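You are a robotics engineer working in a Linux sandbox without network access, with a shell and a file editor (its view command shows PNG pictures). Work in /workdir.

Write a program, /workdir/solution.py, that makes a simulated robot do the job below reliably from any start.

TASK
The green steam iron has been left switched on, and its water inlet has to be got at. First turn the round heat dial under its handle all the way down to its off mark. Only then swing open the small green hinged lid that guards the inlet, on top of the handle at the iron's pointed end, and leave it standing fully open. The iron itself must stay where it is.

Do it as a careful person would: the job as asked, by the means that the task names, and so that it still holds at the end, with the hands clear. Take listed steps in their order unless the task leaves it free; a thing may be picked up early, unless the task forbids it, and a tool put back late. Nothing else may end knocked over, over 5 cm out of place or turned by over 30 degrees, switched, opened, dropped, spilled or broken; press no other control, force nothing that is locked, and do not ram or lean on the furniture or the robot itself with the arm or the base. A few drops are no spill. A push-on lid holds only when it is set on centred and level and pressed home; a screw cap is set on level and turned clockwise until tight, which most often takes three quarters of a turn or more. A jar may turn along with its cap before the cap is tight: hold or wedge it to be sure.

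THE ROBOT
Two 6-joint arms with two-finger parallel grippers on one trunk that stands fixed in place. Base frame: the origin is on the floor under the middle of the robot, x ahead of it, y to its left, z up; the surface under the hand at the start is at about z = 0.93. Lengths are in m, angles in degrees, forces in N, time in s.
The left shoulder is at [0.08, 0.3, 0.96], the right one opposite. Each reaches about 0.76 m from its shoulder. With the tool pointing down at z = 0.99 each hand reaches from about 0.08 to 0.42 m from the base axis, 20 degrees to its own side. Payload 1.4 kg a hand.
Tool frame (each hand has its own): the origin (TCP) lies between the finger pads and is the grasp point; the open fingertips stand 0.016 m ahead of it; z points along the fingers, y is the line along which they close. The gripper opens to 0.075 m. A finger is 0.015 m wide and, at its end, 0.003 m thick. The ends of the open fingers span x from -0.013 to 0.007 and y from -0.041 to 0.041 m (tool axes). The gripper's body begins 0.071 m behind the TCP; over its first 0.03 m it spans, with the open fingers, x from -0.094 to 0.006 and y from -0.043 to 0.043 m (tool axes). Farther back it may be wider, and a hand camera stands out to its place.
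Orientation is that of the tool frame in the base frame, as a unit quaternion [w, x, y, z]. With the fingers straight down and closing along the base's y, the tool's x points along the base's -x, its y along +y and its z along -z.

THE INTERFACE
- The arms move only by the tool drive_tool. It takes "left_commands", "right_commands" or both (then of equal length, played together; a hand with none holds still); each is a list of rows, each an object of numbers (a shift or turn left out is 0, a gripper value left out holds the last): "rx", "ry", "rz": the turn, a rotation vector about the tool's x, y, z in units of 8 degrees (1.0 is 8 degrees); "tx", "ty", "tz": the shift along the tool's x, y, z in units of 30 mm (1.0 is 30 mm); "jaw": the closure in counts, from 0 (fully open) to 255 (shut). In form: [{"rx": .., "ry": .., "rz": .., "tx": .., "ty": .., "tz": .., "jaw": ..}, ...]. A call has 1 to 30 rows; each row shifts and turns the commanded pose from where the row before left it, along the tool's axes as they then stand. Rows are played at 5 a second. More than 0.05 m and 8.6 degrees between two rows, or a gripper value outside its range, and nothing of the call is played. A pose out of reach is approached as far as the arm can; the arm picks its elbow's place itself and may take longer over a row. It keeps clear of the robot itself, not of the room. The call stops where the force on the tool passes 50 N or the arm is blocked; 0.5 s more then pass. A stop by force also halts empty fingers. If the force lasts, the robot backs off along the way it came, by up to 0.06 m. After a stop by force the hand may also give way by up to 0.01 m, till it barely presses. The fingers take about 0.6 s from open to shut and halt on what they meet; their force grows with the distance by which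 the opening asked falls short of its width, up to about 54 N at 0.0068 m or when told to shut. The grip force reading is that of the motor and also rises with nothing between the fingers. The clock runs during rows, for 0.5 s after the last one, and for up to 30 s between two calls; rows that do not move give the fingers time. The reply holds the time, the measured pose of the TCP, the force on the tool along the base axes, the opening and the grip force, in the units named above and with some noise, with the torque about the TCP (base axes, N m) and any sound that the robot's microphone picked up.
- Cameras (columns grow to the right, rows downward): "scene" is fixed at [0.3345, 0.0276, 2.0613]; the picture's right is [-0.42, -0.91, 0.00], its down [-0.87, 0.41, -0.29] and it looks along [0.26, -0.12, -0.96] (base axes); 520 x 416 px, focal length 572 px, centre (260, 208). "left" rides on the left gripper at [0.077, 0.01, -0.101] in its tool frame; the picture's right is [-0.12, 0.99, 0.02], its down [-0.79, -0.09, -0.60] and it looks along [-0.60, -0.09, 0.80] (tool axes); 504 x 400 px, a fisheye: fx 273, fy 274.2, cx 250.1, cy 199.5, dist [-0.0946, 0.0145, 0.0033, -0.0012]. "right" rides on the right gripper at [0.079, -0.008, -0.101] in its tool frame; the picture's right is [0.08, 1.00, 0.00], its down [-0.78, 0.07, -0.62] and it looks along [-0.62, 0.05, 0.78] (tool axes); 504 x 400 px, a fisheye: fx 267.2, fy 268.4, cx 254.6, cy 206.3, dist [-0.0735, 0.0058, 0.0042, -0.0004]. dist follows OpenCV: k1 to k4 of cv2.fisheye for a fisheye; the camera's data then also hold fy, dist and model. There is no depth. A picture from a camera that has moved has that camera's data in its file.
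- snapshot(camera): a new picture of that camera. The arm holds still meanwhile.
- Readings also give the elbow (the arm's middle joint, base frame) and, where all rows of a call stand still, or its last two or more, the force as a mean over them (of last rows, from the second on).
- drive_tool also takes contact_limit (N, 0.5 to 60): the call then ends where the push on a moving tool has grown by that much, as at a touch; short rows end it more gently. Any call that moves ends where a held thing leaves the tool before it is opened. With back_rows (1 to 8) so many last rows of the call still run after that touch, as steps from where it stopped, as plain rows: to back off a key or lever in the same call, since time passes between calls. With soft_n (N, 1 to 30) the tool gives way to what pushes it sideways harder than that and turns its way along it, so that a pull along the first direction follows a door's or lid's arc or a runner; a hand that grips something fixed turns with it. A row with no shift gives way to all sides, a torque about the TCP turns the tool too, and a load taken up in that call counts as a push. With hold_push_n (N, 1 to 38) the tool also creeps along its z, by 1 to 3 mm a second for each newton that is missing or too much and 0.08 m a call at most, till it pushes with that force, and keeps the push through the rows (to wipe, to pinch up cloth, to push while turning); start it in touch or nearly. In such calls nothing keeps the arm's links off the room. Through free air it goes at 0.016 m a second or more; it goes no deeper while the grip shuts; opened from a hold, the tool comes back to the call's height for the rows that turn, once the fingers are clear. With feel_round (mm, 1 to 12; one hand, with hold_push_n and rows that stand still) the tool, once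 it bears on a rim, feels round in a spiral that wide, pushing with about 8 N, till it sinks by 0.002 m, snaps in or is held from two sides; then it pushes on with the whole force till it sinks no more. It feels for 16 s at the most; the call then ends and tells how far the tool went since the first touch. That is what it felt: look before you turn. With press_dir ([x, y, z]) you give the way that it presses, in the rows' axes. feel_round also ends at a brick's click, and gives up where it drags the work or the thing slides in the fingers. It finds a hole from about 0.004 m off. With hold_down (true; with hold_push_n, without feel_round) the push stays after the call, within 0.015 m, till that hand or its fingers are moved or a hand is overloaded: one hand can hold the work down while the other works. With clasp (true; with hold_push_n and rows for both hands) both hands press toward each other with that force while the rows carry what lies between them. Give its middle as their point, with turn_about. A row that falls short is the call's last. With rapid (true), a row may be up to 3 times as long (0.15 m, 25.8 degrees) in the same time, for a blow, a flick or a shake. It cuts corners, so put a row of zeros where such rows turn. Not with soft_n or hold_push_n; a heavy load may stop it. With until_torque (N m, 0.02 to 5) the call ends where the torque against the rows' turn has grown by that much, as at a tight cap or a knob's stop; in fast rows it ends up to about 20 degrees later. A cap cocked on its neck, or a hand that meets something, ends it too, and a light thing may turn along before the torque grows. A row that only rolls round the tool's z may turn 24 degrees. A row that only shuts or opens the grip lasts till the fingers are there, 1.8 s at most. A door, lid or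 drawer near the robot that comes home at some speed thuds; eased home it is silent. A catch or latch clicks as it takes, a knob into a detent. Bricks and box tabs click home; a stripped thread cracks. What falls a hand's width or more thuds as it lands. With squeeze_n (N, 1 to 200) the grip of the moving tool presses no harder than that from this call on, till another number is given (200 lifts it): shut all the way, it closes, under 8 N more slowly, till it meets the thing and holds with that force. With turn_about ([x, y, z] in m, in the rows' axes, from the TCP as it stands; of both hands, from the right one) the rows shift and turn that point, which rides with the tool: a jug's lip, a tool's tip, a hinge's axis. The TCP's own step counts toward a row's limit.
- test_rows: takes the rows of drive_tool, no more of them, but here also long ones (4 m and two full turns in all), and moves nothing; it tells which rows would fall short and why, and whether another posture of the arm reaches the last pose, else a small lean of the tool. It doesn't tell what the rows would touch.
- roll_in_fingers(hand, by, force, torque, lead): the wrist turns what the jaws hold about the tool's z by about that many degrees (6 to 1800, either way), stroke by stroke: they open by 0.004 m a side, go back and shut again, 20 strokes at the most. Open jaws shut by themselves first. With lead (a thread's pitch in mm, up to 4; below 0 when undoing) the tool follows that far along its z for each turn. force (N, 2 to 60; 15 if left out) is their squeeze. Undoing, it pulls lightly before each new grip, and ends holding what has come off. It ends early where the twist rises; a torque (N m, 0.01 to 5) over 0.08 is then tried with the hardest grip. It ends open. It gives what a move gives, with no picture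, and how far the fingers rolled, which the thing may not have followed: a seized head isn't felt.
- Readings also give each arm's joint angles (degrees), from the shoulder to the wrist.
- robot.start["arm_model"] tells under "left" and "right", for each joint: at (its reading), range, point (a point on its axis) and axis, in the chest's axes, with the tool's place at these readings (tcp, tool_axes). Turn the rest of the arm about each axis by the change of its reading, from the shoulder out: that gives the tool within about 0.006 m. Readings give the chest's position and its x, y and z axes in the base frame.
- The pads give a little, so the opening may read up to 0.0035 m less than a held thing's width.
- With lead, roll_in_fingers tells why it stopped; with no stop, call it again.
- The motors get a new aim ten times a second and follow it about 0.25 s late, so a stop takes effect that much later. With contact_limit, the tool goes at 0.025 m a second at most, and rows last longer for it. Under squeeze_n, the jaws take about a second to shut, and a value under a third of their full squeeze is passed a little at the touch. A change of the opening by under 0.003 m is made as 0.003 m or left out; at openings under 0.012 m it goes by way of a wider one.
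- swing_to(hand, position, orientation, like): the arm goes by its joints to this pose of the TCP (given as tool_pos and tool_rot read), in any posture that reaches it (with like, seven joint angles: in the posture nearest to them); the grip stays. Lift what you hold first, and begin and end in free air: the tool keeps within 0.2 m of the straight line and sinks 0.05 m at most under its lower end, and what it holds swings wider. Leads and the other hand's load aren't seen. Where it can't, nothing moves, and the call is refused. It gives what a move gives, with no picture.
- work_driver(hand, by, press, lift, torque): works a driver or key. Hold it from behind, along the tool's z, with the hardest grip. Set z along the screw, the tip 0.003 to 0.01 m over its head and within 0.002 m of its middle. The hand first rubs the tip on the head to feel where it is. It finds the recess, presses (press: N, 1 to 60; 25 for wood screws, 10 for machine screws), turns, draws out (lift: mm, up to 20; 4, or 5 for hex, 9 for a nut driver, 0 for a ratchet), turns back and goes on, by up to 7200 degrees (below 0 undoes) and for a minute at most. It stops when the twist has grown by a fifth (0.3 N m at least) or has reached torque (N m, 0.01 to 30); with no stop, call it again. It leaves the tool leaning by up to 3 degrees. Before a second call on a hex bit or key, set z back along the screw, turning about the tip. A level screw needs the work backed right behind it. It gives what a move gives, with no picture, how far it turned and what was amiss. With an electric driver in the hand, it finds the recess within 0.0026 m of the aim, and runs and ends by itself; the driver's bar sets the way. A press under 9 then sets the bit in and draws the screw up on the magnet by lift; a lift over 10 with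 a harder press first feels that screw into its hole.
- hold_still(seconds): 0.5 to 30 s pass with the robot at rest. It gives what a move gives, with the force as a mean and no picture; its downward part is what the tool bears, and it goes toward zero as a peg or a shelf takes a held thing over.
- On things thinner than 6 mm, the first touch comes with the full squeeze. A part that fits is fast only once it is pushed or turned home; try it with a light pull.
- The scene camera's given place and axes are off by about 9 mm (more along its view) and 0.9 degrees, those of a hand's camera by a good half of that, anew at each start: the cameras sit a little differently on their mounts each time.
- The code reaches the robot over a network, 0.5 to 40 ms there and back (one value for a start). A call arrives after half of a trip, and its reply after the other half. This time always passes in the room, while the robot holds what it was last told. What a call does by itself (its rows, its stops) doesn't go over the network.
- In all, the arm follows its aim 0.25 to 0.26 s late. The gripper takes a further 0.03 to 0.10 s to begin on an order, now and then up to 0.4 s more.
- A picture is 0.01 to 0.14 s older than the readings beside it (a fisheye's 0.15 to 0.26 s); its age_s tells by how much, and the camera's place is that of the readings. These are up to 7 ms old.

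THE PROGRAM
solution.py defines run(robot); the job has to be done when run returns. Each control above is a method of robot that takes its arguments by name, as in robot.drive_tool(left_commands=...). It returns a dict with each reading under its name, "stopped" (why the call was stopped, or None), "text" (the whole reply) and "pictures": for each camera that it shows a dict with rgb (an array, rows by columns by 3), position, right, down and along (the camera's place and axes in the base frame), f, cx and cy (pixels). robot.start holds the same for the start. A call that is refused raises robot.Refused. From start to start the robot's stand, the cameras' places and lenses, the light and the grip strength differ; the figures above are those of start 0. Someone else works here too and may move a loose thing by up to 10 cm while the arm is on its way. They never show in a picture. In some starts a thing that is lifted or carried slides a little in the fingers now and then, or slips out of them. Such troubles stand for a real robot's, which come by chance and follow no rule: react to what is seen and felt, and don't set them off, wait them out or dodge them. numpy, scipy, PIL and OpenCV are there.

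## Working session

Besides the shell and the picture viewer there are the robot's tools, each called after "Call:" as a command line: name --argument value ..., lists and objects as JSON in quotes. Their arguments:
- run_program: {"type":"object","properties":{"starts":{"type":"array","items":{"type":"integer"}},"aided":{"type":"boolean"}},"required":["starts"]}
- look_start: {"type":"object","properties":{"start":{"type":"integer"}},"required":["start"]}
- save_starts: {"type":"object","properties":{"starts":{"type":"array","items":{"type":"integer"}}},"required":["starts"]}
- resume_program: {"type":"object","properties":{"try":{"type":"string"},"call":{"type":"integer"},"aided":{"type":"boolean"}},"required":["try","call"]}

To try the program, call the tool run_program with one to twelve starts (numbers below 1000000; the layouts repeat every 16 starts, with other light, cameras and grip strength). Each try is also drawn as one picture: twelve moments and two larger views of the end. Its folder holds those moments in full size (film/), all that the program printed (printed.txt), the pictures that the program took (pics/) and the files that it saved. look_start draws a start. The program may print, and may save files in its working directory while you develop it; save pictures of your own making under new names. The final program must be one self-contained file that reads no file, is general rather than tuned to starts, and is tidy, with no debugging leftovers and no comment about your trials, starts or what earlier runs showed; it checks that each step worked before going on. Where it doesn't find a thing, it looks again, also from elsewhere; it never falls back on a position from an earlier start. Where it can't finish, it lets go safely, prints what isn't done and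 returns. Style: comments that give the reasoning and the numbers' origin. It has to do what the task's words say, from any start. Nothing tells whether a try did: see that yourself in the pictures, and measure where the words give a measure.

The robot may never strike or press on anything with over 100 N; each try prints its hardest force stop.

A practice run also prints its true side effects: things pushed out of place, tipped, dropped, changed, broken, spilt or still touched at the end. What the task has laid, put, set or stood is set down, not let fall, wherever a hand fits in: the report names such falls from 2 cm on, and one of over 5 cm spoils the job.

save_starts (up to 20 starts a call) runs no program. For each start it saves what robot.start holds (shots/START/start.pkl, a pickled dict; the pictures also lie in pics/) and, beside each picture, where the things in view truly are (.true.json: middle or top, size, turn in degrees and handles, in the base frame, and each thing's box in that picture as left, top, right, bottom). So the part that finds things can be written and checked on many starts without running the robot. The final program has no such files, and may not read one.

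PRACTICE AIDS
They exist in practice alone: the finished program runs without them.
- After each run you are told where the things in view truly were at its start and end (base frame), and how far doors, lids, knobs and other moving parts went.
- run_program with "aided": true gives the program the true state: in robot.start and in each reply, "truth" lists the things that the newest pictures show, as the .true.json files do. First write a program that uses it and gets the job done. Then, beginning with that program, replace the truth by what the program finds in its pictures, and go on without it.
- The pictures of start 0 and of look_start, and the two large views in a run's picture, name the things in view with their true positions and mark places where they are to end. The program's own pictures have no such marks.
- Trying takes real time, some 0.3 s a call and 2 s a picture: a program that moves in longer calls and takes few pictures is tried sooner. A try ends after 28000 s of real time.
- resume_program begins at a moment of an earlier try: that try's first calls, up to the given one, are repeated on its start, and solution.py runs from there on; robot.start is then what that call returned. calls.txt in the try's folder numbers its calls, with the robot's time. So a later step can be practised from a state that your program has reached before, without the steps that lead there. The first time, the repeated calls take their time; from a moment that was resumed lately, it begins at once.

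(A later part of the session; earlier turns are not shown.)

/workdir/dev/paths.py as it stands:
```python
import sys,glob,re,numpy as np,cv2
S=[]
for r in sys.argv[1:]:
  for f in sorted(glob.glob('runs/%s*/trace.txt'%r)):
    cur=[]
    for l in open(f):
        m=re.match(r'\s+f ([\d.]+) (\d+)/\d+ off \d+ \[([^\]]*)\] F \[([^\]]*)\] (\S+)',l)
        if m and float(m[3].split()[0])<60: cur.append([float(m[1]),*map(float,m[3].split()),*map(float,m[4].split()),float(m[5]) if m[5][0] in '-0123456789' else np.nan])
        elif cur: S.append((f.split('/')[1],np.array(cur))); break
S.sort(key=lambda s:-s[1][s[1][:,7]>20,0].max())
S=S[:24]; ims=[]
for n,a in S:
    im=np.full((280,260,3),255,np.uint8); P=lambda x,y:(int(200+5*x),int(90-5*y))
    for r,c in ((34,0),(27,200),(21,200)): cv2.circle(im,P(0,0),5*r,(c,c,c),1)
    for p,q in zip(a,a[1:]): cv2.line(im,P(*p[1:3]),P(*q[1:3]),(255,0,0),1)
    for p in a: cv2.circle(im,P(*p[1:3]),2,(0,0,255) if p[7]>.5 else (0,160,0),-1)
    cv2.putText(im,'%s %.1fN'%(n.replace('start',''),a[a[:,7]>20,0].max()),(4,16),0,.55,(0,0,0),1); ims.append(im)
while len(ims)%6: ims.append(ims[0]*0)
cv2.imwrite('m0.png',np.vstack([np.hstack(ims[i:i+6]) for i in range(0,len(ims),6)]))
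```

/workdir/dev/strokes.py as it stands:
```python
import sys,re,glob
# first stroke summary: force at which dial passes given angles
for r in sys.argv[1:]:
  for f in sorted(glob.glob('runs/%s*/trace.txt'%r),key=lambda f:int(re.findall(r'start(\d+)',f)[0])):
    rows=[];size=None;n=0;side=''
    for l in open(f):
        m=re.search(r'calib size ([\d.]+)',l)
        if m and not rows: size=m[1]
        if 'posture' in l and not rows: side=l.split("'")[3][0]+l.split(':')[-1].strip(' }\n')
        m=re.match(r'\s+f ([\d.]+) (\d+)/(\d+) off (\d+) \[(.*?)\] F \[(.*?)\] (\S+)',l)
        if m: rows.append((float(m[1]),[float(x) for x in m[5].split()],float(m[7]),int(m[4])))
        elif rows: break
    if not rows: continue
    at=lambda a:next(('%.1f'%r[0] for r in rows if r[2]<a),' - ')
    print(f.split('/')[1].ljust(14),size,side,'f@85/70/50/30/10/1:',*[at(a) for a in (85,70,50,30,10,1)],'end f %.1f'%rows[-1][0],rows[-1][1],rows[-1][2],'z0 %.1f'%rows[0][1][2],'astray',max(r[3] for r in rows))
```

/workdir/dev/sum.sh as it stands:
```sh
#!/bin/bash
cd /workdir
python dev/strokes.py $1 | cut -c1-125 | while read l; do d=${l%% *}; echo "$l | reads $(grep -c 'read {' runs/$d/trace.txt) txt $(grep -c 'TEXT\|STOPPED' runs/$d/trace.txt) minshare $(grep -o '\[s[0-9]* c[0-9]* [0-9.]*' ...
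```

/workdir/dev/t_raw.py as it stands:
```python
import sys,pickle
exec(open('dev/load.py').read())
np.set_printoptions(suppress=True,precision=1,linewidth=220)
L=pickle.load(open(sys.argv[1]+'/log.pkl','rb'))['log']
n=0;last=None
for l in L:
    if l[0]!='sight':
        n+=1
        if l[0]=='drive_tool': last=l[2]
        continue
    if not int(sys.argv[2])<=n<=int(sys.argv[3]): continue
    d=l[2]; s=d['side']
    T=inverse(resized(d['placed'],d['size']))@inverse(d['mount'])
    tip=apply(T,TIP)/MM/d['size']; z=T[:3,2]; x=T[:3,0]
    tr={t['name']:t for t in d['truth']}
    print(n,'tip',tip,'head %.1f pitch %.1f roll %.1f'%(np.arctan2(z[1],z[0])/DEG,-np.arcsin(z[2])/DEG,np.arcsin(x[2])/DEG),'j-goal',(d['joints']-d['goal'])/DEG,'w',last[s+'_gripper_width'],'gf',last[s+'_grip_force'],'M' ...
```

Call:
run_program --starts '[1113,1049,1033,105,121,2009,1101,115,10,1028,2006,1013]' --aided true

```text
start 1113: the program ran to its end; ended at 150 s after 118 calls; force stops 0; side effects: none; picture: runs/046_start1113/film.png
truly, at the start (base frame, m): iron heat dial middle [0.722, 0.036, 0.886], turned to 90.0 degrees (shut 0.0, open 270.0); iron filler lid middle [0.719, -0.062, 0.926], turned to 15.0 degrees (shut 0.0, open 85.0); measuring jug middle [0.548, -0.244, 0.896], turned 61.0 degrees; mobile phone middle [0.548, 0.602, 0.832], turned -125.0 degrees; steam iron middle [0.722, 0.02, 0.886], turned -92.0 degrees; iron cord middle [0.838, 0.286, 0.865]; iron steam button middle [0.721, 0.001, 0.943], slid to -0.0 (shut 0.0, open 0.004)
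truly, at the end (base frame, m): iron heat dial middle [0.723, 0.035, 0.886], turned to 0.0 degrees (shut 0.0, open 270.0); iron filler lid middle [0.719, -0.055, 0.946], turned to 85.0 degrees (shut 0.0, open 85.0); measuring jug middle [0.548, -0.244, 0.896], turned 61.0 degrees; mobile phone middle [0.548, 0.602, 0.832], turned -125.0 degrees
truly, parts that move: iron heat dial turns from 0 (shut) to 270 (open) degrees: 90 at the start, -0 to 90 on the way, 0 at the end; iron filler lid turns from 0 (shut) to 85 (open) degrees: 15 at the start, 14.8 to 85 on the way, 85 at the end; iron steam button slides from 0 (shut) to 4 (open) mm: -0 at the start, -0 to -0 on the way, -0 at the end; iron spray button slides from 0 (shut) to 4 (open) mm: -0 at the start, -0 to -0 on the way, -0 at the end
The dial is off and the lid stands fully open.

start 1049: the program ran to its end; ended at 162 s after 119 calls; force stops 0; side effects: none; picture: runs/046_start1049/film.png
truly, at the start (base frame, m): iron heat dial middle [0.722, 0.036, 0.886], turned to 90.0 degrees (shut 0.0, open 270.0); iron filler lid middle [0.719, -0.062, 0.926], turned to 15.0 degrees (shut 0.0, open 85.0); measuring jug middle [0.548, -0.244, 0.896], turned 61.0 degrees; mobile phone middle [0.548, 0.602, 0.832], turned -125.0 degrees; steam iron middle [0.722, 0.02, 0.886], turned -92.0 degrees; iron cord middle [0.838, 0.286, 0.865]; iron steam button middle [0.721, 0.001, 0.943], slid to -0.0 (shut 0.0, open 0.004)
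truly, at the end (base frame, m): iron heat dial middle [0.723, 0.035, 0.886], turned to 0.0 degrees (shut 0.0, open 270.0); iron filler lid middle [0.719, -0.055, 0.946], turned to 85.0 degrees (shut 0.0, open 85.0); measuring jug middle [0.548, -0.244, 0.896], turned 61.0 degrees; mobile phone middle [0.548, 0.602, 0.832], turned -125.0 degrees
truly, parts that move: iron heat dial turns from 0 (shut) to 270 (open) degrees: 90 at the start, -0 to 90 on the way, 0 at the end; iron filler lid turns from 0 (shut) to 85 (open) degrees: 15 at the start, 14.8 to 85 on the way, 85 at the end; iron steam button slides from 0 (shut) to 4 (open) mm: -0 at the start, -0 to -0 on the way, -0 at the end; iron spray button slides from 0 (shut) to 4 (open) mm: -0 at the start, -0 to -0 on the way, -0 at the end
The dial is off and the lid stands fully open.

start 1033: the program ran to its end; ended at 170 s after 132 calls; force stops 0; side effects: none; picture: runs/046_start1033/film.png
truly, at the start (base frame, m): iron heat dial middle [0.722, 0.036, 0.886], turned to 90.0 degrees (shut 0.0, open 270.0); iron filler lid middle [0.719, -0.062, 0.926], turned to 15.0 degrees (shut 0.0, open 85.0); measuring jug middle [0.548, -0.244, 0.896], turned 61.0 degrees; mobile phone middle [0.548, 0.602, 0.832], turned -125.0 degrees; steam iron middle [0.722, 0.02, 0.886], turned -92.0 degrees; iron cord middle [0.838, 0.286, 0.865]; iron steam button middle [0.721, 0.001, 0.943], slid to -0.0 (shut 0.0, open 0.004)
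truly, at the end (base frame, m): iron heat dial middle [0.723, 0.035, 0.886], turned to 0.0 degrees (shut 0.0, open 270.0); iron filler lid middle [0.719, -0.055, 0.946], turned to 85.0 degrees (shut 0.0, open 85.0); measuring jug middle [0.548, -0.244, 0.896], turned 61.0 degrees; mobile phone middle [0.548, 0.602, 0.832], turned -125.0 degrees
truly, parts that move: iron heat dial turns from 0 (shut) to 270 (open) degrees: 90 at the start, -0 to 90 on the way, 0 at the end; iron filler lid turns from 0 (shut) to 85 (open) degrees: 15 at the start, 14.8 to 85 on the way, 85 at the end; iron steam button slides from 0 (shut) to 4 (open) mm: -0 at the start, -0 to -0 on the way, -0 at the end; iron spray button slides from 0 (shut) to 4 (open) mm: -0 at the start, -0 to -0 on the way, -0 at the end
The dial is off and the lid stands fully open.

start 105: the program ran to its end; ended at 147 s after 116 calls; force stops 0; side effects: none; picture: runs/046_start105/film.png
truly, at the start (base frame, m): iron heat dial middle [0.722, 0.036, 0.886], turned to 90.0 degrees (shut 0.0, open 270.0); iron filler lid middle [0.719, -0.062, 0.926], turned to 15.0 degrees (shut 0.0, open 85.0); measuring jug middle [0.548, -0.244, 0.896], turned 61.0 degrees; mobile phone middle [0.548, 0.602, 0.832], turned -125.0 degrees; steam iron middle [0.722, 0.02, 0.886], turned -92.0 degrees; iron cord middle [0.838, 0.286, 0.865]; iron steam button middle [0.721, 0.001, 0.943], slid to -0.0 (shut 0.0, open 0.004)
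truly, at the end (base frame, m): iron heat dial middle [0.723, 0.035, 0.886], turned to 0.0 degrees (shut 0.0, open 270.0); iron filler lid middle [0.72, -0.055, 0.946], turned to 85.0 degrees (shut 0.0, open 85.0); measuring jug middle [0.548, -0.244, 0.896], turned 61.0 degrees; mobile phone middle [0.548, 0.602, 0.832], turned -125.0 degrees
truly, parts that move: iron heat dial turns from 0 (shut) to 270 (open) degrees: 90 at the start, -0 to 90 on the way, 0 at the end; iron filler lid turns from 0 (shut) to 85 (open) degrees: 15 at the start, 14.8 to 85 on the way, 85 at the end; iron steam button slides from 0 (shut) to 4 (open) mm: -0 at the start, -0 to -0 on the way, -0 at the end; iron spray button slides from 0 (shut) to 4 (open) mm: -0 at the start, -0 to -0 on the way, -0 at the end
The dial is off and the lid stands fully open.

start 121: the program ran to its end; ended at 148 s after 117 calls; force stops 0; side effects: none; picture: runs/046_start121/film.png
truly, at the start (base frame, m): iron heat dial middle [0.722, 0.036, 0.886], turned to 90.0 degrees (shut 0.0, open 270.0); iron filler lid middle [0.719, -0.062, 0.926], turned to 15.0 degrees (shut 0.0, open 85.0); measuring jug middle [0.548, -0.244, 0.896], turned 61.0 degrees; mobile phone middle [0.548, 0.602, 0.832], turned -125.0 degrees; steam iron middle [0.722, 0.02, 0.886], turned -92.0 degrees; iron cord middle [0.838, 0.286, 0.865]; iron steam button middle [0.721, 0.001, 0.943], slid to -0.0 (shut 0.0, open 0.004)
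truly, at the end (base frame, m): iron heat dial middle [0.723, 0.035, 0.886], turned to 0.1 degrees (shut 0.0, open 270.0); iron filler lid middle [0.719, -0.055, 0.946], turned to 85.0 degrees (shut 0.0, open 85.0); measuring jug middle [0.548, -0.244, 0.896], turned 61.0 degrees; mobile phone middle [0.548, 0.602, 0.832], turned -125.0 degrees
truly, parts that move: iron heat dial turns from 0 (shut) to 270 (open) degrees: 90 at the start, -0 to 90 on the way, 0.1 at the end; iron filler lid turns from 0 (shut) to 85 (open) degrees: 15 at the start, 14.8 to 85 on the way, 85 at the end; iron steam button slides from 0 (shut) to 4 (open) mm: -0 at the start, -0 to -0 on the way, -0 at the end; iron spray button slides from 0 (shut) to 4 (open) mm: -0 at the start, -0 to -0 on the way, -0 at the end
The dial is off and the lid stands fully open.

start 2009: the program ran to its end; ended at 161 s after 118 calls; force stops 0; side effects: none; picture: runs/046_start2009/film.png
truly, at the start (base frame, m): iron heat dial middle [0.722, 0.036, 0.886], turned to 90.0 degrees (shut 0.0, open 270.0); iron filler lid middle [0.719, -0.062, 0.926], turned to 15.0 degrees (shut 0.0, open 85.0); measuring jug middle [0.548, -0.244, 0.896], turned 61.0 degrees; mobile phone middle [0.548, 0.602, 0.832], turned -125.0 degrees; steam iron middle [0.722, 0.02, 0.886], turned -92.0 degrees; iron cord middle [0.838, 0.286, 0.865]; iron steam button middle [0.721, 0.001, 0.943], slid to -0.0 (shut 0.0, open 0.004)
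truly, at the end (base frame, m): iron heat dial middle [0.723, 0.035, 0.886], turned to 0.0 degrees (shut 0.0, open 270.0); iron filler lid middle [0.719, -0.055, 0.946], turned to 85.0 degrees (shut 0.0, open 85.0); measuring jug middle [0.548, -0.244, 0.896], turned 61.0 degrees; mobile phone middle [0.548, 0.602, 0.832], turned -125.0 degrees
truly, parts that move: iron heat dial turns from 0 (shut) to 270 (open) degrees: 90 at the start, -0 to 90 on the way, 0 at the end; iron filler lid turns from 0 (shut) to 85 (open) degrees: 15 at the start, 14.8 to 85 on the way, 85 at the end; iron steam button slides from 0 (shut) to 4 (open) mm: -0 at the start, -0 to -0 on the way, -0 at the end; iron spray button slides from 0 (shut) to 4 (open) mm: -0 at the start, -0 to -0 on the way, -0 at the end
The dial is off and the lid stands fully open.

start 1101: the program ran to its end; ended at 143 s after 124 calls; force stops 0; side effects: none; picture: runs/046_start1101/film.png
truly, at the start (base frame, m): iron heat dial middle [0.701, 0.035, 0.989], turned to 90.0 degrees (shut 0.0, open 270.0); iron filler lid middle [0.71, -0.073, 1.033], turned to 15.0 degrees (shut 0.0, open 85.0); measuring jug middle [0.545, -0.277, 1.0], turned -88.0 degrees; mobile phone middle [0.456, 0.711, 0.928], turned -88.0 degrees; wallet middle [0.388, 0.838, 0.934], turned -92.0 degrees
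truly, at the end (base frame, m): iron heat dial middle [0.702, 0.035, 0.989], turned to 0.0 degrees (shut 0.0, open 270.0); iron filler lid middle [0.709, -0.065, 1.055], turned to 85.0 degrees (shut 0.0, open 85.0); mobile phone middle [0.456, 0.711, 0.928], turned -88.0 degrees; measuring jug middle [0.545, -0.277, 1.0], turned -88.0 degrees; wallet middle [0.388, 0.838, 0.934], turned -92.0 degrees
truly, parts that move: iron heat dial turns from 0 (shut) to 270 (open) degrees: 90 at the start, -0 to 90 on the way, 0 at the end; iron filler lid turns from 0 (shut) to 85 (open) degrees: 15 at the start, 14.7 to 85 on the way, 85 at the end; iron steam button slides from 0 (shut) to 5 (open) mm: -0 at the start, -0 to -0 on the way, -0 at the end; iron spray button slides from 0 (shut) to 5 (open) mm: -0 at the start, -0 to -0 on the way, -0 at the end
The dial is off and the lid stands fully open.

start 115: the program ran to its end; ended at 141 s after 117 calls; force stops 0; side effects: none; picture: runs/046_start115/film.png
truly, at the start (base frame, m): iron heat dial middle [0.682, -0.014, 0.965], turned to 90.0 degrees (shut 0.0, open 270.0); iron filler lid middle [0.679, -0.12, 1.009], turned to 15.0 degrees (shut 0.0, open 85.0); measuring jug middle [0.468, -0.415, 0.976], turned 32.0 degrees
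truly, at the end (base frame, m): iron heat dial middle [0.683, -0.014, 0.965], turned to 0.0 degrees (shut 0.0, open 270.0); iron filler lid middle [0.679, -0.112, 1.031], turned to 85.0 degrees (shut 0.0, open 85.0); measuring jug middle [0.468, -0.415, 0.976], turned 32.0 degrees
truly, parts that move: iron heat dial turns from 0 (shut) to 270 (open) degrees: 90 at the start, -0 to 90 on the way, 0 at the end; iron filler lid turns from 0 (shut) to 85 (open) degrees: 15 at the start, 14.7 to 85 on the way, 85 at the end; iron steam button slides from 0 (shut) to 5 (open) mm: -0 at the start, -0 to -0 on the way, -0 at the end; iron spray button slides from 0 (shut) to 5 (open) mm: -0 at the start, -0 to -0 on the way, -0 at the end
The dial is off and the lid stands fully open.

start 10: the program ran to its end; ended at 130 s after 113 calls; force stops 0; side effects: none; picture: runs/046_start10/film.png
truly, at the start (base frame, m): iron heat dial middle [0.718, -0.054, 0.912], turned to 90.0 degrees (shut 0.0, open 270.0); iron filler lid middle [0.708, -0.153, 0.953], turned to 15.0 degrees (shut 0.0, open 85.0); measuring jug middle [0.521, -0.308, 0.922], turned 132.0 degrees; mobile phone middle [0.61, 0.605, 0.856], turned -104.0 degrees
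truly, at the end (base frame, m): iron heat dial middle [0.719, -0.054, 0.912], turned to 0.0 degrees (shut 0.0, open 270.0); iron filler lid middle [0.709, -0.146, 0.973], turned to 85.0 degrees (shut 0.0, open 85.0); measuring jug middle [0.521, -0.308, 0.922], turned 132.0 degrees; mobile phone middle [0.61, 0.605, 0.856], turned -104.0 degrees
truly, parts that move: iron heat dial turns from 0 (shut) to 270 (open) degrees: 90 at the start, -0 to 90 on the way, 0 at the end; iron filler lid turns from 0 (shut) to 85 (open) degrees: 15 at the start, 14.8 to 85 on the way, 85 at the end; iron steam button slides from 0 (shut) to 4 (open) mm: -0 at the start, -0 to -0 on the way, -0 at the end; iron spray button slides from 0 (shut) to 4 (open) mm: -0 at the start, -0 to -0 on the way, -0 at the end
The dial is off and the lid stands fully open.

start 1028: the program ran to its end; ended at 132 s after 119 calls; force stops 0; side effects: none; picture: runs/046_start1028/film.png
truly, at the start (base frame, m): iron heat dial middle [0.652, 0.044, 0.879], turned to 90.0 degrees (shut 0.0, open 270.0); iron filler lid middle [0.656, -0.053, 0.92], turned to 15.0 degrees (shut 0.0, open 85.0); measuring jug middle [0.497, -0.381, 0.89], turned 75.0 degrees; mobile phone middle [0.418, 0.604, 0.825], turned -59.0 degrees; steam iron middle [0.653, 0.028, 0.88], turned -88.0 degrees; iron cord middle [0.778, 0.29, 0.856]; iron steam button middle [0.653, 0.009, 0.936], slid to -0.0 (shut 0.0, open 0.004); iron spray button middle [0.654, -0.017, 0.931], slid to -0.0 (shut 0.0, open 0.004); lining piece middle [0.797, 0.43, 0.822], its own corners [[0.645, 0.53, 0.822], [0.672, 0.308, 0.822], [0.94, 0.339, 0.824], [0.915, 0.555, 0.822]], 96% lying open
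truly, at the end (base frame, m): iron heat dial middle [0.653, 0.044, 0.879], turned to 0.0 degrees (shut 0.0, open 270.0); iron filler lid middle [0.656, -0.046, 0.94], turned to 85.0 degrees (shut 0.0, open 85.0); measuring jug middle [0.497, -0.381, 0.89], turned 75.0 degrees; mobile phone middle [0.418, 0.604, 0.825], turned -59.0 degrees; steam iron middle [0.653, 0.028, 0.88], turned -88.0 degrees; iron cord middle [0.78, 0.29, 0.856]; iron steam button middle [0.654, 0.009, 0.936], slid to -0.0 (shut 0.0, open 0.004); iron spray button middle [0.655, -0.017, 0.931], slid to -0.0 (shut 0.0, open 0.004); lining piece middle [0.797, 0.43, 0.822], its own corners [[0.645, 0.529, 0.822], [0.672, 0.309, 0.822], [0.939, 0.339, 0.824], [0.914, 0.555, 0.822]], 96% lying open
truly, parts that move: iron heat dial turns from 0 (shut) to 270 (open) degrees: 90 at the start, -0 to 90 on the way, 0 at the end; iron filler lid turns from 0 (shut) to 85 (open) degrees: 15 at the start, 14.8 to 85 on the way, 85 at the end; iron steam button slides from 0 (shut) to 4 (open) mm: -0 at the start, -0 to -0 on the way, -0 at the end; iron spray button slides from 0 (shut) to 4 (open) mm: -0 at the start, -0 to -0 on the way, -0 at the end
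The dial is off and the lid stands fully open.

start 2006: the program ran to its end; ended at 138 s after 115 calls; force stops 0; side effects: none; picture: runs/046_start2006/film.png
truly, at the start (base frame, m): iron heat dial middle [0.677, -0.048, 0.987], turned to 90.0 degrees (shut 0.0, open 270.0); iron filler lid middle [0.673, -0.156, 1.031], turned to 15.0 degrees (shut 0.0, open 85.0); measuring jug middle [0.457, -0.495, 0.998], turned 163.0 degrees; mobile phone middle [0.495, 0.59, 0.927], turned -132.0 degrees
truly, at the end (base frame, m): iron heat dial middle [0.677, -0.049, 0.987], turned to 0.0 degrees (shut 0.0, open 270.0); iron filler lid middle [0.673, -0.148, 1.054], turned to 85.0 degrees (shut 0.0, open 85.0); mobile phone middle [0.495, 0.59, 0.927], turned -132.0 degrees; measuring jug middle [0.457, -0.495, 0.998], turned 163.0 degrees
truly, parts that move: iron heat dial turns from 0 (shut) to 270 (open) degrees: 90 at the start, -0 to 90 on the way, 0 at the end; iron filler lid turns from 0 (shut) to 85 (open) degrees: 15 at the start, 14.8 to 85 on the way, 85 at the end; iron steam button slides from 0 (shut) to 5 (open) mm: -0 at the start, -0 to -0 on the way, -0 at the end; iron spray button slides from 0 (shut) to 5 (open) mm: -0 at the start, -0 to -0 on the way, -0 at the end
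The dial is off and the lid stands fully open.

start 1013: the program ran to its end; ended at 134 s after 120 calls; force stops 0; side effects: none; picture: runs/046_start1013/film.png
truly, at the start (base frame, m): iron heat dial middle [0.7, 0.062, 0.893], turned to 90.0 degrees (shut 0.0, open 270.0); iron filler lid middle [0.707, -0.036, 0.934], turned to 15.0 degrees (shut 0.0, open 85.0); measuring jug middle [0.53, -0.356, 0.903], turned 21.0 degrees; steam iron middle [0.701, 0.046, 0.893], turned -86.0 degrees; mobile phone middle [0.46, 0.695, 0.838], turned -82.0 degrees; iron steam button middle [0.703, 0.027, 0.95], slid to -0.0 (shut 0.0, open 0.004); iron cord middle [0.821, 0.306, 0.868]; iron spray button middle [0.705, 0.0, 0.945], slid to -0.0 (shut 0.0, open 0.004)
truly, at the end (base frame, m): iron heat dial middle [0.701, 0.062, 0.893], turned to 0.1 degrees (shut 0.0, open 270.0); iron filler lid middle [0.707, -0.029, 0.954], turned to 85.0 degrees (shut 0.0, open 85.0); measuring jug middle [0.53, -0.356, 0.903], turned 21.0 degrees; steam iron middle [0.701, 0.046, 0.893], turned -86.0 degrees; mobile phone middle [0.46, 0.695, 0.838], turned -82.0 degrees; iron steam button middle [0.703, 0.027, 0.95], slid to -0.0 (shut 0.0, open 0.004); iron cord middle [0.819, 0.307, 0.87]; iron spray button middle [0.705, 0.0, 0.945], slid to -0.0 (shut 0.0, open 0.004)
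truly, parts that move: iron heat dial turns from 0 (shut) to 270 (open) degrees: 90 at the start, -0 to 90 on the way, 0.1 at the end; iron filler lid turns from 0 (shut) to 85 (open) degrees: 15 at the start, 14.8 to 85 on the way, 85 at the end; iron steam button slides from 0 (shut) to 4 (open) mm: -0 at the start, -0 to -0 on the way, -0 at the end; iron spray button slides from 0 (shut) to 4 (open) mm: -0 at the start, -0 to -0 on the way, -0 at the end
The dial is off and the lid stands fully open.
```

```bash
cd /workdir && dev/sum.sh 046; python3 dev/paths.py 046;  for d in runs/046*; do echo -n "$(basename $d):$(awk '/, (9|15), 90/{p=1} p' $d/trace.txt | grep -c 'read {') "; done
```

```text
046_start10    0.895 r(95, 23, 90) f 13.0 13.2 12.8 12.2 12.0 11.2 end f 12.2 [-21.3, 5.5, 7.6] -0.0 z0 7.9 | reads 4 txt 0 minshare 0.74
046_start105   0.869 l(86, 23, 90) f 3.8 3.8 2.6 2.9 2.6 2.6 end f 3.6 [-21.8, 7.0, 7.1] -0.0 z0 7.5 astray | reads 4 txt 0 minshare 0.63
046_start115   0.948 r(95, 23, 90) f 16.8 16.0 15.2 14.5 14.0 14.0 end f 14.2 [-23.8, 5.3, 7.2] -0.0 z0 7.0 | reads 4 txt 0 minshare 0.69
046_start121   0.874 l(86, 23, 90) f 5.0 5.2 5.2 5.2 2.6 1.9 end f 6.9 [-25.3, 6.3, 7.0] -0.0 z0 7.7 astray | reads 5 txt 0 minshare 0.60
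046_start1013  0.884 r(95, 23, 90) f 4.0 5.0 2.5 1.2 1.0 1.0 end f 8.0 [-27.3, 3.7, 7.5] -0.0 z0 7.5 astray | reads 6 txt 0 minshare 0.63
046_start1028  0.875 r(95, 23, 90) f 7.8 9.2 9.2 8.5 7.0 7.0 end f 7.5 [-18.9, 6.4, 8.4] -0.0 z0 8.4 astray | reads 8 txt 0 minshare 0.56
046_start1033  0.882 l(86, 23, 90) f 8.8 8.8 8.8 8.8 8.8  -  end f 8.8 [-35.2, -13.6, 8.0] 4.6 z0 8.3 astra | reads 9 txt 0 minshare 0.61
046_start1049  0.883 l(86, 23, 90) f 6.0 6.0 6.0 6.0 6.0  -  end f 6.0 [-32.4, -18.3, 8.3] 9.4 z0 8.6 astra | reads 7 txt 0 minshare 0.67
046_start1101  0.973 r(95, 23, 90) f 16.8 17.2 8.6 8.9 10.4 10.4 end f 11.4 [-22.5, 5.1, 7.3] -0.0 z0 7.6 a | reads 4 txt 0 minshare 0.69
046_start1113  0.886 l(86, 23, 90) f 5.8 6.2 6.2 6.2 3.1 3.1 end f 8.4 [-25.8, 2.7, 8.7] -0.0 z0 8.9 astray | reads 5 txt 0 minshare 0.71
046_start2006  0.967 r(95, 23, 90) f 12.5 12.5 6.0 6.2 7.5 7.5 end f 8.8 [-25.4, 4.5, 7.7] -0.0 z0 7.9 astr | reads 4 txt 0 minshare 0.69
046_start2009  0.880 l(86, 23, 90) f 4.5 5.2 5.2 5.2 2.6 2.6 end f 2.6 [-34.8, -9.5, 8.1] -0.0 z0 8.2 astra | reads 6 txt 0 minshare 0.66
046_start10:2 046_start1013:2 046_start1028:2 046_start1033:2 046_start1049:2 046_start105:2 046_start1101:2 046_start1113:2 046_start115:2 046_start121:3 046_start2006:2 046_start2009:2 
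```

View /workdir/m0.png

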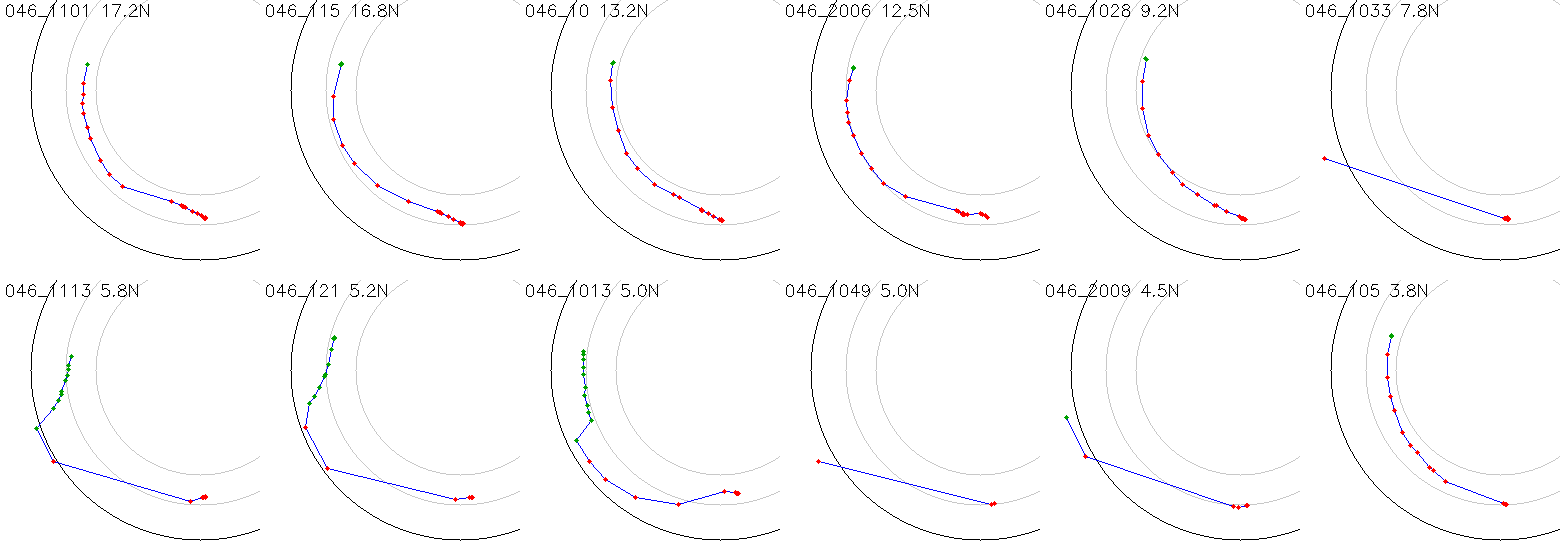

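```bash
cd /workdir && ls dev; grep -n "def pointing" -A10 src/a_vision.py; for r in 046_start1033 046_start1049 046_start105 046_start1013 046_start1028 046_start10 046_start115 045_start1103 036_start1100 036_start1107; do echo $r $(python3 dev/t_raw.py runs/$r 20 70 | awk '/tip/{ if ($0 ~ /\[ *-?[0-9]\.[0-9]? +-2[0-9]\.[0-9]? +[6-9]\./) print }' | grep -o 'roll [-0-9.]*' | head -6 | tr '\n' ' '); done
```

```text
_restore.py
b.sh
chk.py
clean_v1.py
clean_v2.py
crops.py
e1.py
e2.py
e_creep.py
e_noscene.py
final.sh
fitfinger.py
fits.py
fitshape.py
fric.py
hook.py
lag.py
lib0.py
load.py
mk_replay.py
mkresume.py
paths.py
rd.sh
reach.py
reach2.py
resid.pkl
resid.py
rib1.py
sfm1.py
sfm2.py
sfm3.py
sfm_m.pkl
sfm_p.pkl
sfm_r.pkl
shape.pkl
shape0.py
sheet.py
slide.py
src_v1
src_v2
st.sh
stiff.py
strokes.py
sub.py
sum.sh
t_block.py
t_dial2.py
t_dial3.py
t_first.py
t_patch.py
t_paths.py
t_raw.py
t_read.py
t_reads.py
t_reads2.py
t_scene.py
t_scene2.py
t_spot.py
t_wrong.py
tr.sh
vis0.py
warp.py
x1.py
x2.py
x3.py
x4.py
x5.py
x6.py
x_common.py
71:def pointing(place, heading, pitch, roll):
72-    """A tool pose from its compass heading, its dip below level and its roll (degrees).
73-    At no roll the fingers close sideways and the camera hangs below them."""
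74-    return (pose(place, (0, 0, heading * DEG)) @ pose(turn=(0, (90 + pitch) * DEG, 0))
75-            @ pose(turn=(0, 0, roll * DEG)))
76-
77-
78-# ---------------------------------------------------------------------------
79-# Pictures
80-# ---------------------------------------------------------------------------
81-
046_start1033 roll -0.3 roll -0.2 roll -0.0 roll -0.2 roll -0.2 roll -0.0
046_start1049 roll -0.1 roll -0.0 roll -0.0 roll 0.1 roll 0.2 roll 0.1
046_start105 roll 0.2 roll 0.2 roll 0.1 roll 0.1
046_start1013 roll -0.7 roll -0.6 roll -0.6 roll -0.5 roll -0.4 roll 0.2
046_start1028 roll -0.3 roll -0.4 roll -0.6 roll -0.6 roll -0.5 roll -0.6
046_start10 roll -0.5 roll -0.6 roll -0.6 roll -0.6 roll -0.5 roll -0.5
046_start115 roll -0.9 roll -1.0 roll -1.0 roll -1.1 roll -1.0 roll -1.0
045_start1103 roll -0.2 roll -0.1 roll -0.1 roll -0.0 roll 0.4 roll 0.4
036_start1100 roll -0.4 roll -0.4 roll -0.4 roll -0.2
036_start1107 roll -0.5 roll -0.6 roll -0.5 roll -0.4 roll -0.2 roll -0.3
```

```bash
cd /workdir && cp -r src dev/src_v3 && cat src/d_job.py
```

```text
# ---------------------------------------------------------------------------
# Getting to the iron
# ---------------------------------------------------------------------------

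# Places are mm in the iron's frame, where the robot is on the side of negative y. A posture is
# the heading, pitch and roll of the fingers there. At a roll of 90 they lie flat, their straight
# edge and the camera towards the iron's heel.
FLAT = 90
# The tallest thing on the table, a jug, reaches 0.09 m over the dial, and the scene picture alone
# gives the dial's height only to 0.1 m.
TRAVEL_HEIGHT = 0.24
LOOKOUTS = [(0, -190, 170), (-50, -170, 150), (50, -210, 160)]
# Looks at an iron that stands still agree to 5 mm, or to 10 mm if the arm is loaded in one of them.
MOVED = 18 * MM


def raise_hand(hand, work_height):
    """Lift the hand straight up off its starting place, which may be below the table's edge."""
    if hand.raised is not None:
        return
    arm, tips = hand.arm, hand.tips(hand.arm.goal)[:3, 3]
    heading = arm.goal[0] * arm.axes[0, 2] / DEG
    pitch, path = 90, [arm.goal]
    for z in np.linspace(tips[2], max(work_height + TRAVEL_HEIGHT, tips[2] + 0.06), 7)[1:]:
        # The wrist cannot point straight down from high up, so the fingers tip outwards.
        for pitch in range(pitch - 5, -30, -5):
            joints, miss = hand.joints_for(pointing((*tips[:2], z), heading, pitch, 0), path[-1])
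            if miss < 3 * MM:
                break
        path.append(joints)
    hand.swing(path[1:])
    hand.raised = path[-1]


def lookout(hand, number=0):
    return hand.viewpoint(LOOKOUTS[number], hand.outwards(), 42, 0)


def survey(hand):
    """Find the iron with the hand's camera, and measure it from places that differ in distance,
    bearing and roll, which is what parts its size from the errors of the joints."""
    # The iron may be nearer or farther, lower or higher than thought, and the hand rolled a little.
    guesses = [pose((0, y * MM, z * MM), (0, tilt * DEG, 0))
               for y in (0, -35, 35, -70, 70) for z in (0, -45, 45, -90, 90) for tilt in (0, -4, 4)]
    for number in range(len(LOOKOUTS)):
        hand.swing([lookout(hand, number)])
        hand.arm.learn_sag()
        sighting = (hand.mount is not None or hand.find_fingers()) and hand.sight(guesses, 90)
        if sighting:
            break
    else:
        raise Unfinished("the hand's camera doesn't find the iron")
    sightings, out = [sighting], hand.outwards()
    hand.calibrate(sightings)
    side = np.sign(out - 90)
    for place, turned in (((-40 * side, -135, 100), (out - 12 * side, 40, 0)),
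                          ((40 * side, -140, 110), (out, 32, FLAT / 2)),
                          (DIAL_VIEWS[0], (np.clip(out, 80, 100), 23, FLAT))):
        hand.move([hand.tips(hand.viewpoint(place, *turned))])
        hand.arm.learn_sag()
        sighting = hand.sight([pose((0, y * MM, 0)) for y in (0, -15, 15)], 40)
        if not sighting or hand.calibrate(sightings + [sighting]) > 4:
            raise Unfinished("the iron isn't where it was seen before")
        sightings.append(sighting)


def go_and_look(hand, place, posture, stride=20 * MM):
    hand.move([hand.at(place, *posture)], stride)
    hand.arm.learn_sag()
    shift = hand.look()
    if shift is None or shift > MOVED:
        raise Unfinished("the iron isn't where it was seen before")


def read(hand, scores, angles, sure, places, posture):
    """Read the dial's or the lid's angle from one place after another, until one angle scores
    `sure` and leads clearly. The cord may hide or mimic a part, but not alike from all places,
    so in the end the pictures are taken together."""
    def each_then_all():
        total = 0
        for place in places:
            go_and_look(hand, place, posture)
            score = scores(hand.view, hand.placed, angles)
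            total = total + score
            yield score
        yield total

    for score in each_then_all():
        best = angles[score.argmax()]
        note("read", angle=best, score=score.max(), truth=tr(hand)[:2])
        note("lead", by=score.max() - score[abs(angles - best) > 15].max())
        if score.max() > max(sure, score[abs(angles - best) > 15].max() + 0.4 * sure):
            return best
    raise Unfinished("the pictures don't show clearly how it stands")


def slid(hand, stood):
    """How far the iron is seen to have slid on the table since it stood at the given pose."""
    return np.linalg.norm(difference(stood, hand.iron)[:2])


def stroke(hand, posture, path, ways, push, stop_from, slack, rise, least, most):
    """Push the fingertips along a path (a point to each mm) until they stand at a stop, which is
    expected from the point `stop_from` on, or stray by `slack` mm. Returns whether they met it.

    The arm is too soft to do that by position alone, so a force is added, which push(force, point
    number) turns into a vector. It grows by up to `rise` N a step, to `most` N, while the tips lag,
    and halves when they run ahead. At the stop they stall under `least` N or more, or only creep
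    on under 2 N more than the way there has needed."""
    def progress():
        distances = np.linalg.norm(path - hand.where(), axis=1)
        return distances.argmin(), distances.min()

    (here, _), force, needed, stalls, stood = progress(), 0, least, 0, hand.iron
    for _ in range(60):
        # The joints must lead along the given ways, not with each look's small correction: a lead
        # that swaps sides changes the push by up to 5 N at once.
        before, goal = here, min(here + 4, len(path) - 1)
        hand.move([hand.at(path[goal], *posture)], 2 * MM, push(force, goal),
                  hand.at(path[goal] + 4 * ways[goal], *posture))
        hand.look()
        here, astray = progress()
        note("step", hand=hand, force=force, here=here, n=len(path), astray=astray, slid=difference(stood, hand.iron)[:3] / MM)
        if astray > slack or here == len(path) - 1:
            return False    # slipped off
        if before < stop_from:
            needed = max(needed, force)
        stalls = stalls + 1 if here <= before and force >= (least if here >= stop_from else most) else 0
        # To the camera, the arm's unread give looks like sliding of up to 0.4 mm for each newton.
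        sliding = slid(hand, stood) > (4 + 0.4 * np.linalg.norm(hand.arm.push)) * MM
        if stalls == 2 or force > needed + 2 or sliding:
            return here >= stop_from
        lag = goal - here
        force = force / 2 if lag < -3 else np.clip(force + rise * lag / 4, 0, most)
    return False


def bring_to_stop(hand, posture, way_left, push):
    """Look, push and look again, a little harder each time, until a part stands at its stop.
    Pictures give its angle to 2 degrees as a rule and to 5 at worst. So it is there when that is
    seen and the stop was felt, or when it is nearly seen and a further push has changed nothing."""
    stood, before, felt_stop = hand.iron, np.inf, True
    for attempt in range(6):
        left = way_left(hand, posture)
        if (left <= 2 and felt_stop) or max(left, before) <= 5:
            return
        if slid(hand, stood) > MOVED:
            raise Hopeless("the iron slides away sooner than its part gives")
        if attempt < 5:
            before, felt_stop = left, push(hand, posture, max(left, 0), attempt)
    raise Unfinished(f"it still stands {left:.0f} degrees from its stop")


# ---------------------------------------------------------------------------
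# The two steps
# ---------------------------------------------------------------------------

DIAL_VIEWS = [(35, -70, 60), (25, -60, 35), (60, -80, 45), (45, -110, 90), (30, -50, 28)]
# Steeper than 25 degrees the fingers would meet the handle, flatter than 18 their wedge would lie
# on the rim; beyond these headings the gripper or the camera would meet the handle's posts.
DIAL_POSTURES = [(heading, pitch, FLAT) for pitch in (23, 21, 19) for heading in (95, 101, 86, 78, 70)]
DIAL_SPAN = [(-24, 12, 7), (5, -26, 7)]


def dial_setting(hand, posture):
    # Both ribs together score about 0.28, one alone at most 0.15.
    return read(hand, dial_scores, np.arange(-12, DIAL_RANGE + 12), 0.24, DIAL_VIEWS, posture)


def push_rib(hand, posture, setting, attempt):
    """The dial is too flat, and too close under the handle, to be gripped and turned. So the shut
    fingers are set on its face behind a rib, and push that clockwise, round the heel's side."""
    radius, behind, height = 26, 17, DIAL_TOP + 3    # the tips' middle trails the rib by 17 degrees
    rib = max(angle for angle in RIBS_AT_OFF + min(setting, DIAL_RANGE) if angle <= 300)
    angles = np.arange(rib + behind + 17, RIBS_AT_OFF[1] + behind - 20, -1 / radius / DEG) * DEG
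    spokes = np.c_[np.cos(angles), np.sin(angles), 0 * angles]
    path, tangents = radius * spokes + (0, 0, height), np.cross(spokes, (0, 0, 1))
    # The dial starts with a jerk, so the joints lead from the outset the way that the circle bends.
    ways = np.maximum(tangents, (-1, 0.7, 0))

    def push(force, number):
        # Along x the arm is soft, and would spring far if the tips slipped off. So the push leans
        # inwards while it runs that way, to keep them off the rim, and never points back to the nose.
        along = np.minimum(tangents[number], (0, 1, 0))
        inwards = max(force - 4, 0) * along[0] ** 2 + 0.3 * (np.linalg.norm(hand.where()[:2]) - radius)
        # Pressing down keeps the tips from riding over the rib, and the iron from sliding.
        press = min(7 + 3 * attempt + force, 16)
        return force * along - inwards * spokes[number] - (0, 0, press)

    try:
        # Come in from the pointed end's side: the cord may hang over the handle further back.
        hand.move([hand.at((35, -55, 25), *posture), hand.at((24, -30, 19), *posture)], 10 * MM)
        go_and_look(hand, path[0] + (0, 0, 10), posture, 6 * MM)
        hand.move([hand.at(path[0] - (0, 0, 2), *posture)], 3 * MM)
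        hand.move([hand.at(path[0], *posture)], 3 * MM, push(0, 0) * (0, 0, 1))
        # An easy dial goes along with the tips before they touch the rib, and is at its stop sooner.
        return stroke(hand, posture, path, ways, push, stop_from=(setting - 20) * DEG * radius, slack=10,
                      rise=1, least=min(4 * attempt, 12), most=19)
    finally:
        # Let off where the tips stand and lift them, so that they don't drag the dial back.
        x, y, _ = hand.where()
        hand.move([hand.at((x, y, height), *posture)], 3 * MM)
        hand.move([hand.at((x, y - 2, 17), *posture)], 3 * MM)
        hand.move([hand.at((x + 15, -45, 20), *posture), hand.at((25, -65, 30), *posture)], 8 * MM)


LID_VIEWS = [(120, -65, 55), (120, -95, 75), (115, -50, 40), (110, -70, 95)]
# Nearly level, so that the wedge fits under the lid, and from the heel's side, which keeps the
# gripper away from whatever stands beyond the iron's point.
LID_POSTURES = [(heading, pitch, FLAT) for pitch in (15, 9) for heading in (70, 78, 62, 86, 95)]
LID_SPAN = [(146, 0, 25), (115, 2, 75)]


def lid_way_left(hand, posture):
    # The right opening scores about 0.7, the others below 0.45.
    opening = read(hand, lid_scores, np.arange(-4, LID_RANGE + 10), 0.5, LID_VIEWS, posture)
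    hand.shape = iron_shape(opening)
    return LID_RANGE - opening


def push_lid(hand, posture, left, attempt):
    """Slide the fingers' straight edge up the iron's nose, under the lid's lip, and swing it up."""
    # The edge is 6 mm from the tips' middle. Seen from the hinge it stands at the lid's opening
    # less 48 degrees; it moves in from the lip as the gap widens.
    centre, below = HINGE + (6, -3, 0), 48
    angles = np.arange(max(LID_RANGE - left - below - 20, -28), LID_RANGE - below + 18, 1 / 31 / DEG)
    radius, angles = np.interp(angles, (-28, 0), (39, 31)), angles * DEG
    path = centre + np.c_[radius * np.cos(angles), 0 * angles, radius * np.sin(angles)]
    ways = np.c_[-np.sin(angles + 12 * DEG), 0 * angles, np.cos(angles + 12 * DEG)]
    try:
        hand.move([hand.at((146, -45, 36), *posture)], 12 * MM)
        go_and_look(hand, (147, -4, 33), posture, 8 * MM)
        # Rather too low than too high: the nose guides the edge up into the gap.
        aim = np.array([142, -4, 26.0])
        for _ in range(3):
            hand.move([hand.at(aim, *posture)], 3 * MM)
            note("step", hand=hand)
            if hand.where()[2] < 30:
                break
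            aim[2] -= 4
        hand.move([hand.at(aim - (6, 0, -1), *posture), hand.at(path[0], *posture)], 3 * MM)
        return stroke(hand, posture, path, ways, lambda force, number: force * ways[number],
                      stop_from=len(path) - 21, slack=18, rise=0.5, least=attempt, most=5 + attempt)
    finally:
        # Leave along the hinge's axis, which can neither shut nor strain the lid.
        x, y, z = hand.where()
        hand.move([hand.at((x + 2, y, z), *posture)], 3 * MM)
        hand.move([hand.at((x + 6, -55, z), *posture)], 8 * MM)


# ---------------------------------------------------------------------------
# The job
# ---------------------------------------------------------------------------

def posture_for(hand, postures, span):
    """The first of the postures in which the hand gets to these places, with some reach to spare."""
    for posture in postures:
        reached = [hand.reaching(hand.at(place, *posture)) for place in span]
        if all(miss < 0.5 * MM and joints[2] > LEAST_ELBOW + 12 * DEG for joints, miss in reached):
            return posture
    return None


class Job:
    def __init__(self, robot):
        self.robot = robot
        self.hands = [Hand(Arm(robot, side)) for side in ("right", "left")]
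        self.busy = None        # the hand that is out at the iron

    def views(self):
        """The scene camera's picture; then the hands' own, all round from up near the trunk; then
        the scene camera's again, in case an arm was in its way."""
        yield take_view(self.robot, "scene")
        for hand in self.hands:
            raise_hand(hand, WORK_HEIGHTS[-2])
            to_own_side = np.sign(hand.arm.pivots[0, 1]) * hand.arm.axes[0, 2]
            around = []
            for heading in (-25, 25, 75):
                hand.swing([np.r_[heading * DEG * to_own_side, hand.raised[1:]]])
                around.append(hand.picture())
            hand.swing([hand.raised])
            yield from around
        yield take_view(self.robot, "scene")

    def find_iron(self):
        for view in self.views():
            placed = spot_iron(view)
            if placed is not None:
                break
        else:
            raise Unfinished("no camera shows the iron")
        for hand in self.hands:
            hand.iron = view.frame @ resized(placed, hand.size)
        lid = apply(self.hands[0].iron, HINGE * MM)
        self.hands.sort(key=lambda hand: np.linalg.norm(hand.arm.pivots[0] - lid))

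    def withdraw(self):
        """Take the busy hand up and back to the trunk."""
        hand, self.busy = self.busy, None
        if hand is not None and hand.raised is not None:
            hand.swing([lookout(hand), hand.raised])

    def hand_for(self, postures, span):
        """Bring out a hand that reaches. Only its own survey tells that for sure."""
        if self.busy is not None and posture_for(self.busy, postures, span):
            return self.busy
        self.withdraw()
        self.find_iron()
        for hand in self.hands:
            if np.linalg.norm(hand.iron[:3, 3] - hand.arm.pivots[0]) < 0.85:
                self.busy = hand
                raise_hand(hand, hand.iron[2, 3])
                survey(hand)
                if posture_for(hand, postures, span):
                    return hand
                self.withdraw()
        raise Unfinished("neither arm reaches it")

    def carry_out(self, way_left, push, postures, span):
        """Do a step; after a mishap, draw back and start from a new search for the iron."""
        for tries_left in (2, 1, 0):
            try:
                hand = self.hand_for(postures, span)
                note("posture", side=hand.arm.side, posture=posture_for(hand, postures, span))
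                return bring_to_stop(hand, posture_for(hand, postures, span), way_left, push)
            except Unfinished as trouble:
                note("TROUBLE", why=str(trouble))
                if isinstance(trouble, Hopeless) or not tries_left:
                    raise
                self.withdraw()


def run(robot):
    job, undone = Job(robot), "The dial isn't off, so the lid was left alone"
    try:
        job.carry_out(dial_setting, push_rib, DIAL_POSTURES, DIAL_SPAN)
        undone = "The dial is off, but the lid isn't fully open"
        job.carry_out(lid_way_left, push_lid, LID_POSTURES, LID_SPAN)
        print("The dial is off and the lid stands fully open.")
    except (Unfinished, robot.Refused) as trouble:
        print(f"{undone}: {trouble}.")
    try:
        job.withdraw()
    except (Unfinished, robot.Refused) as trouble:
        print(f"The hand isn't drawn right back: {trouble}.")
```

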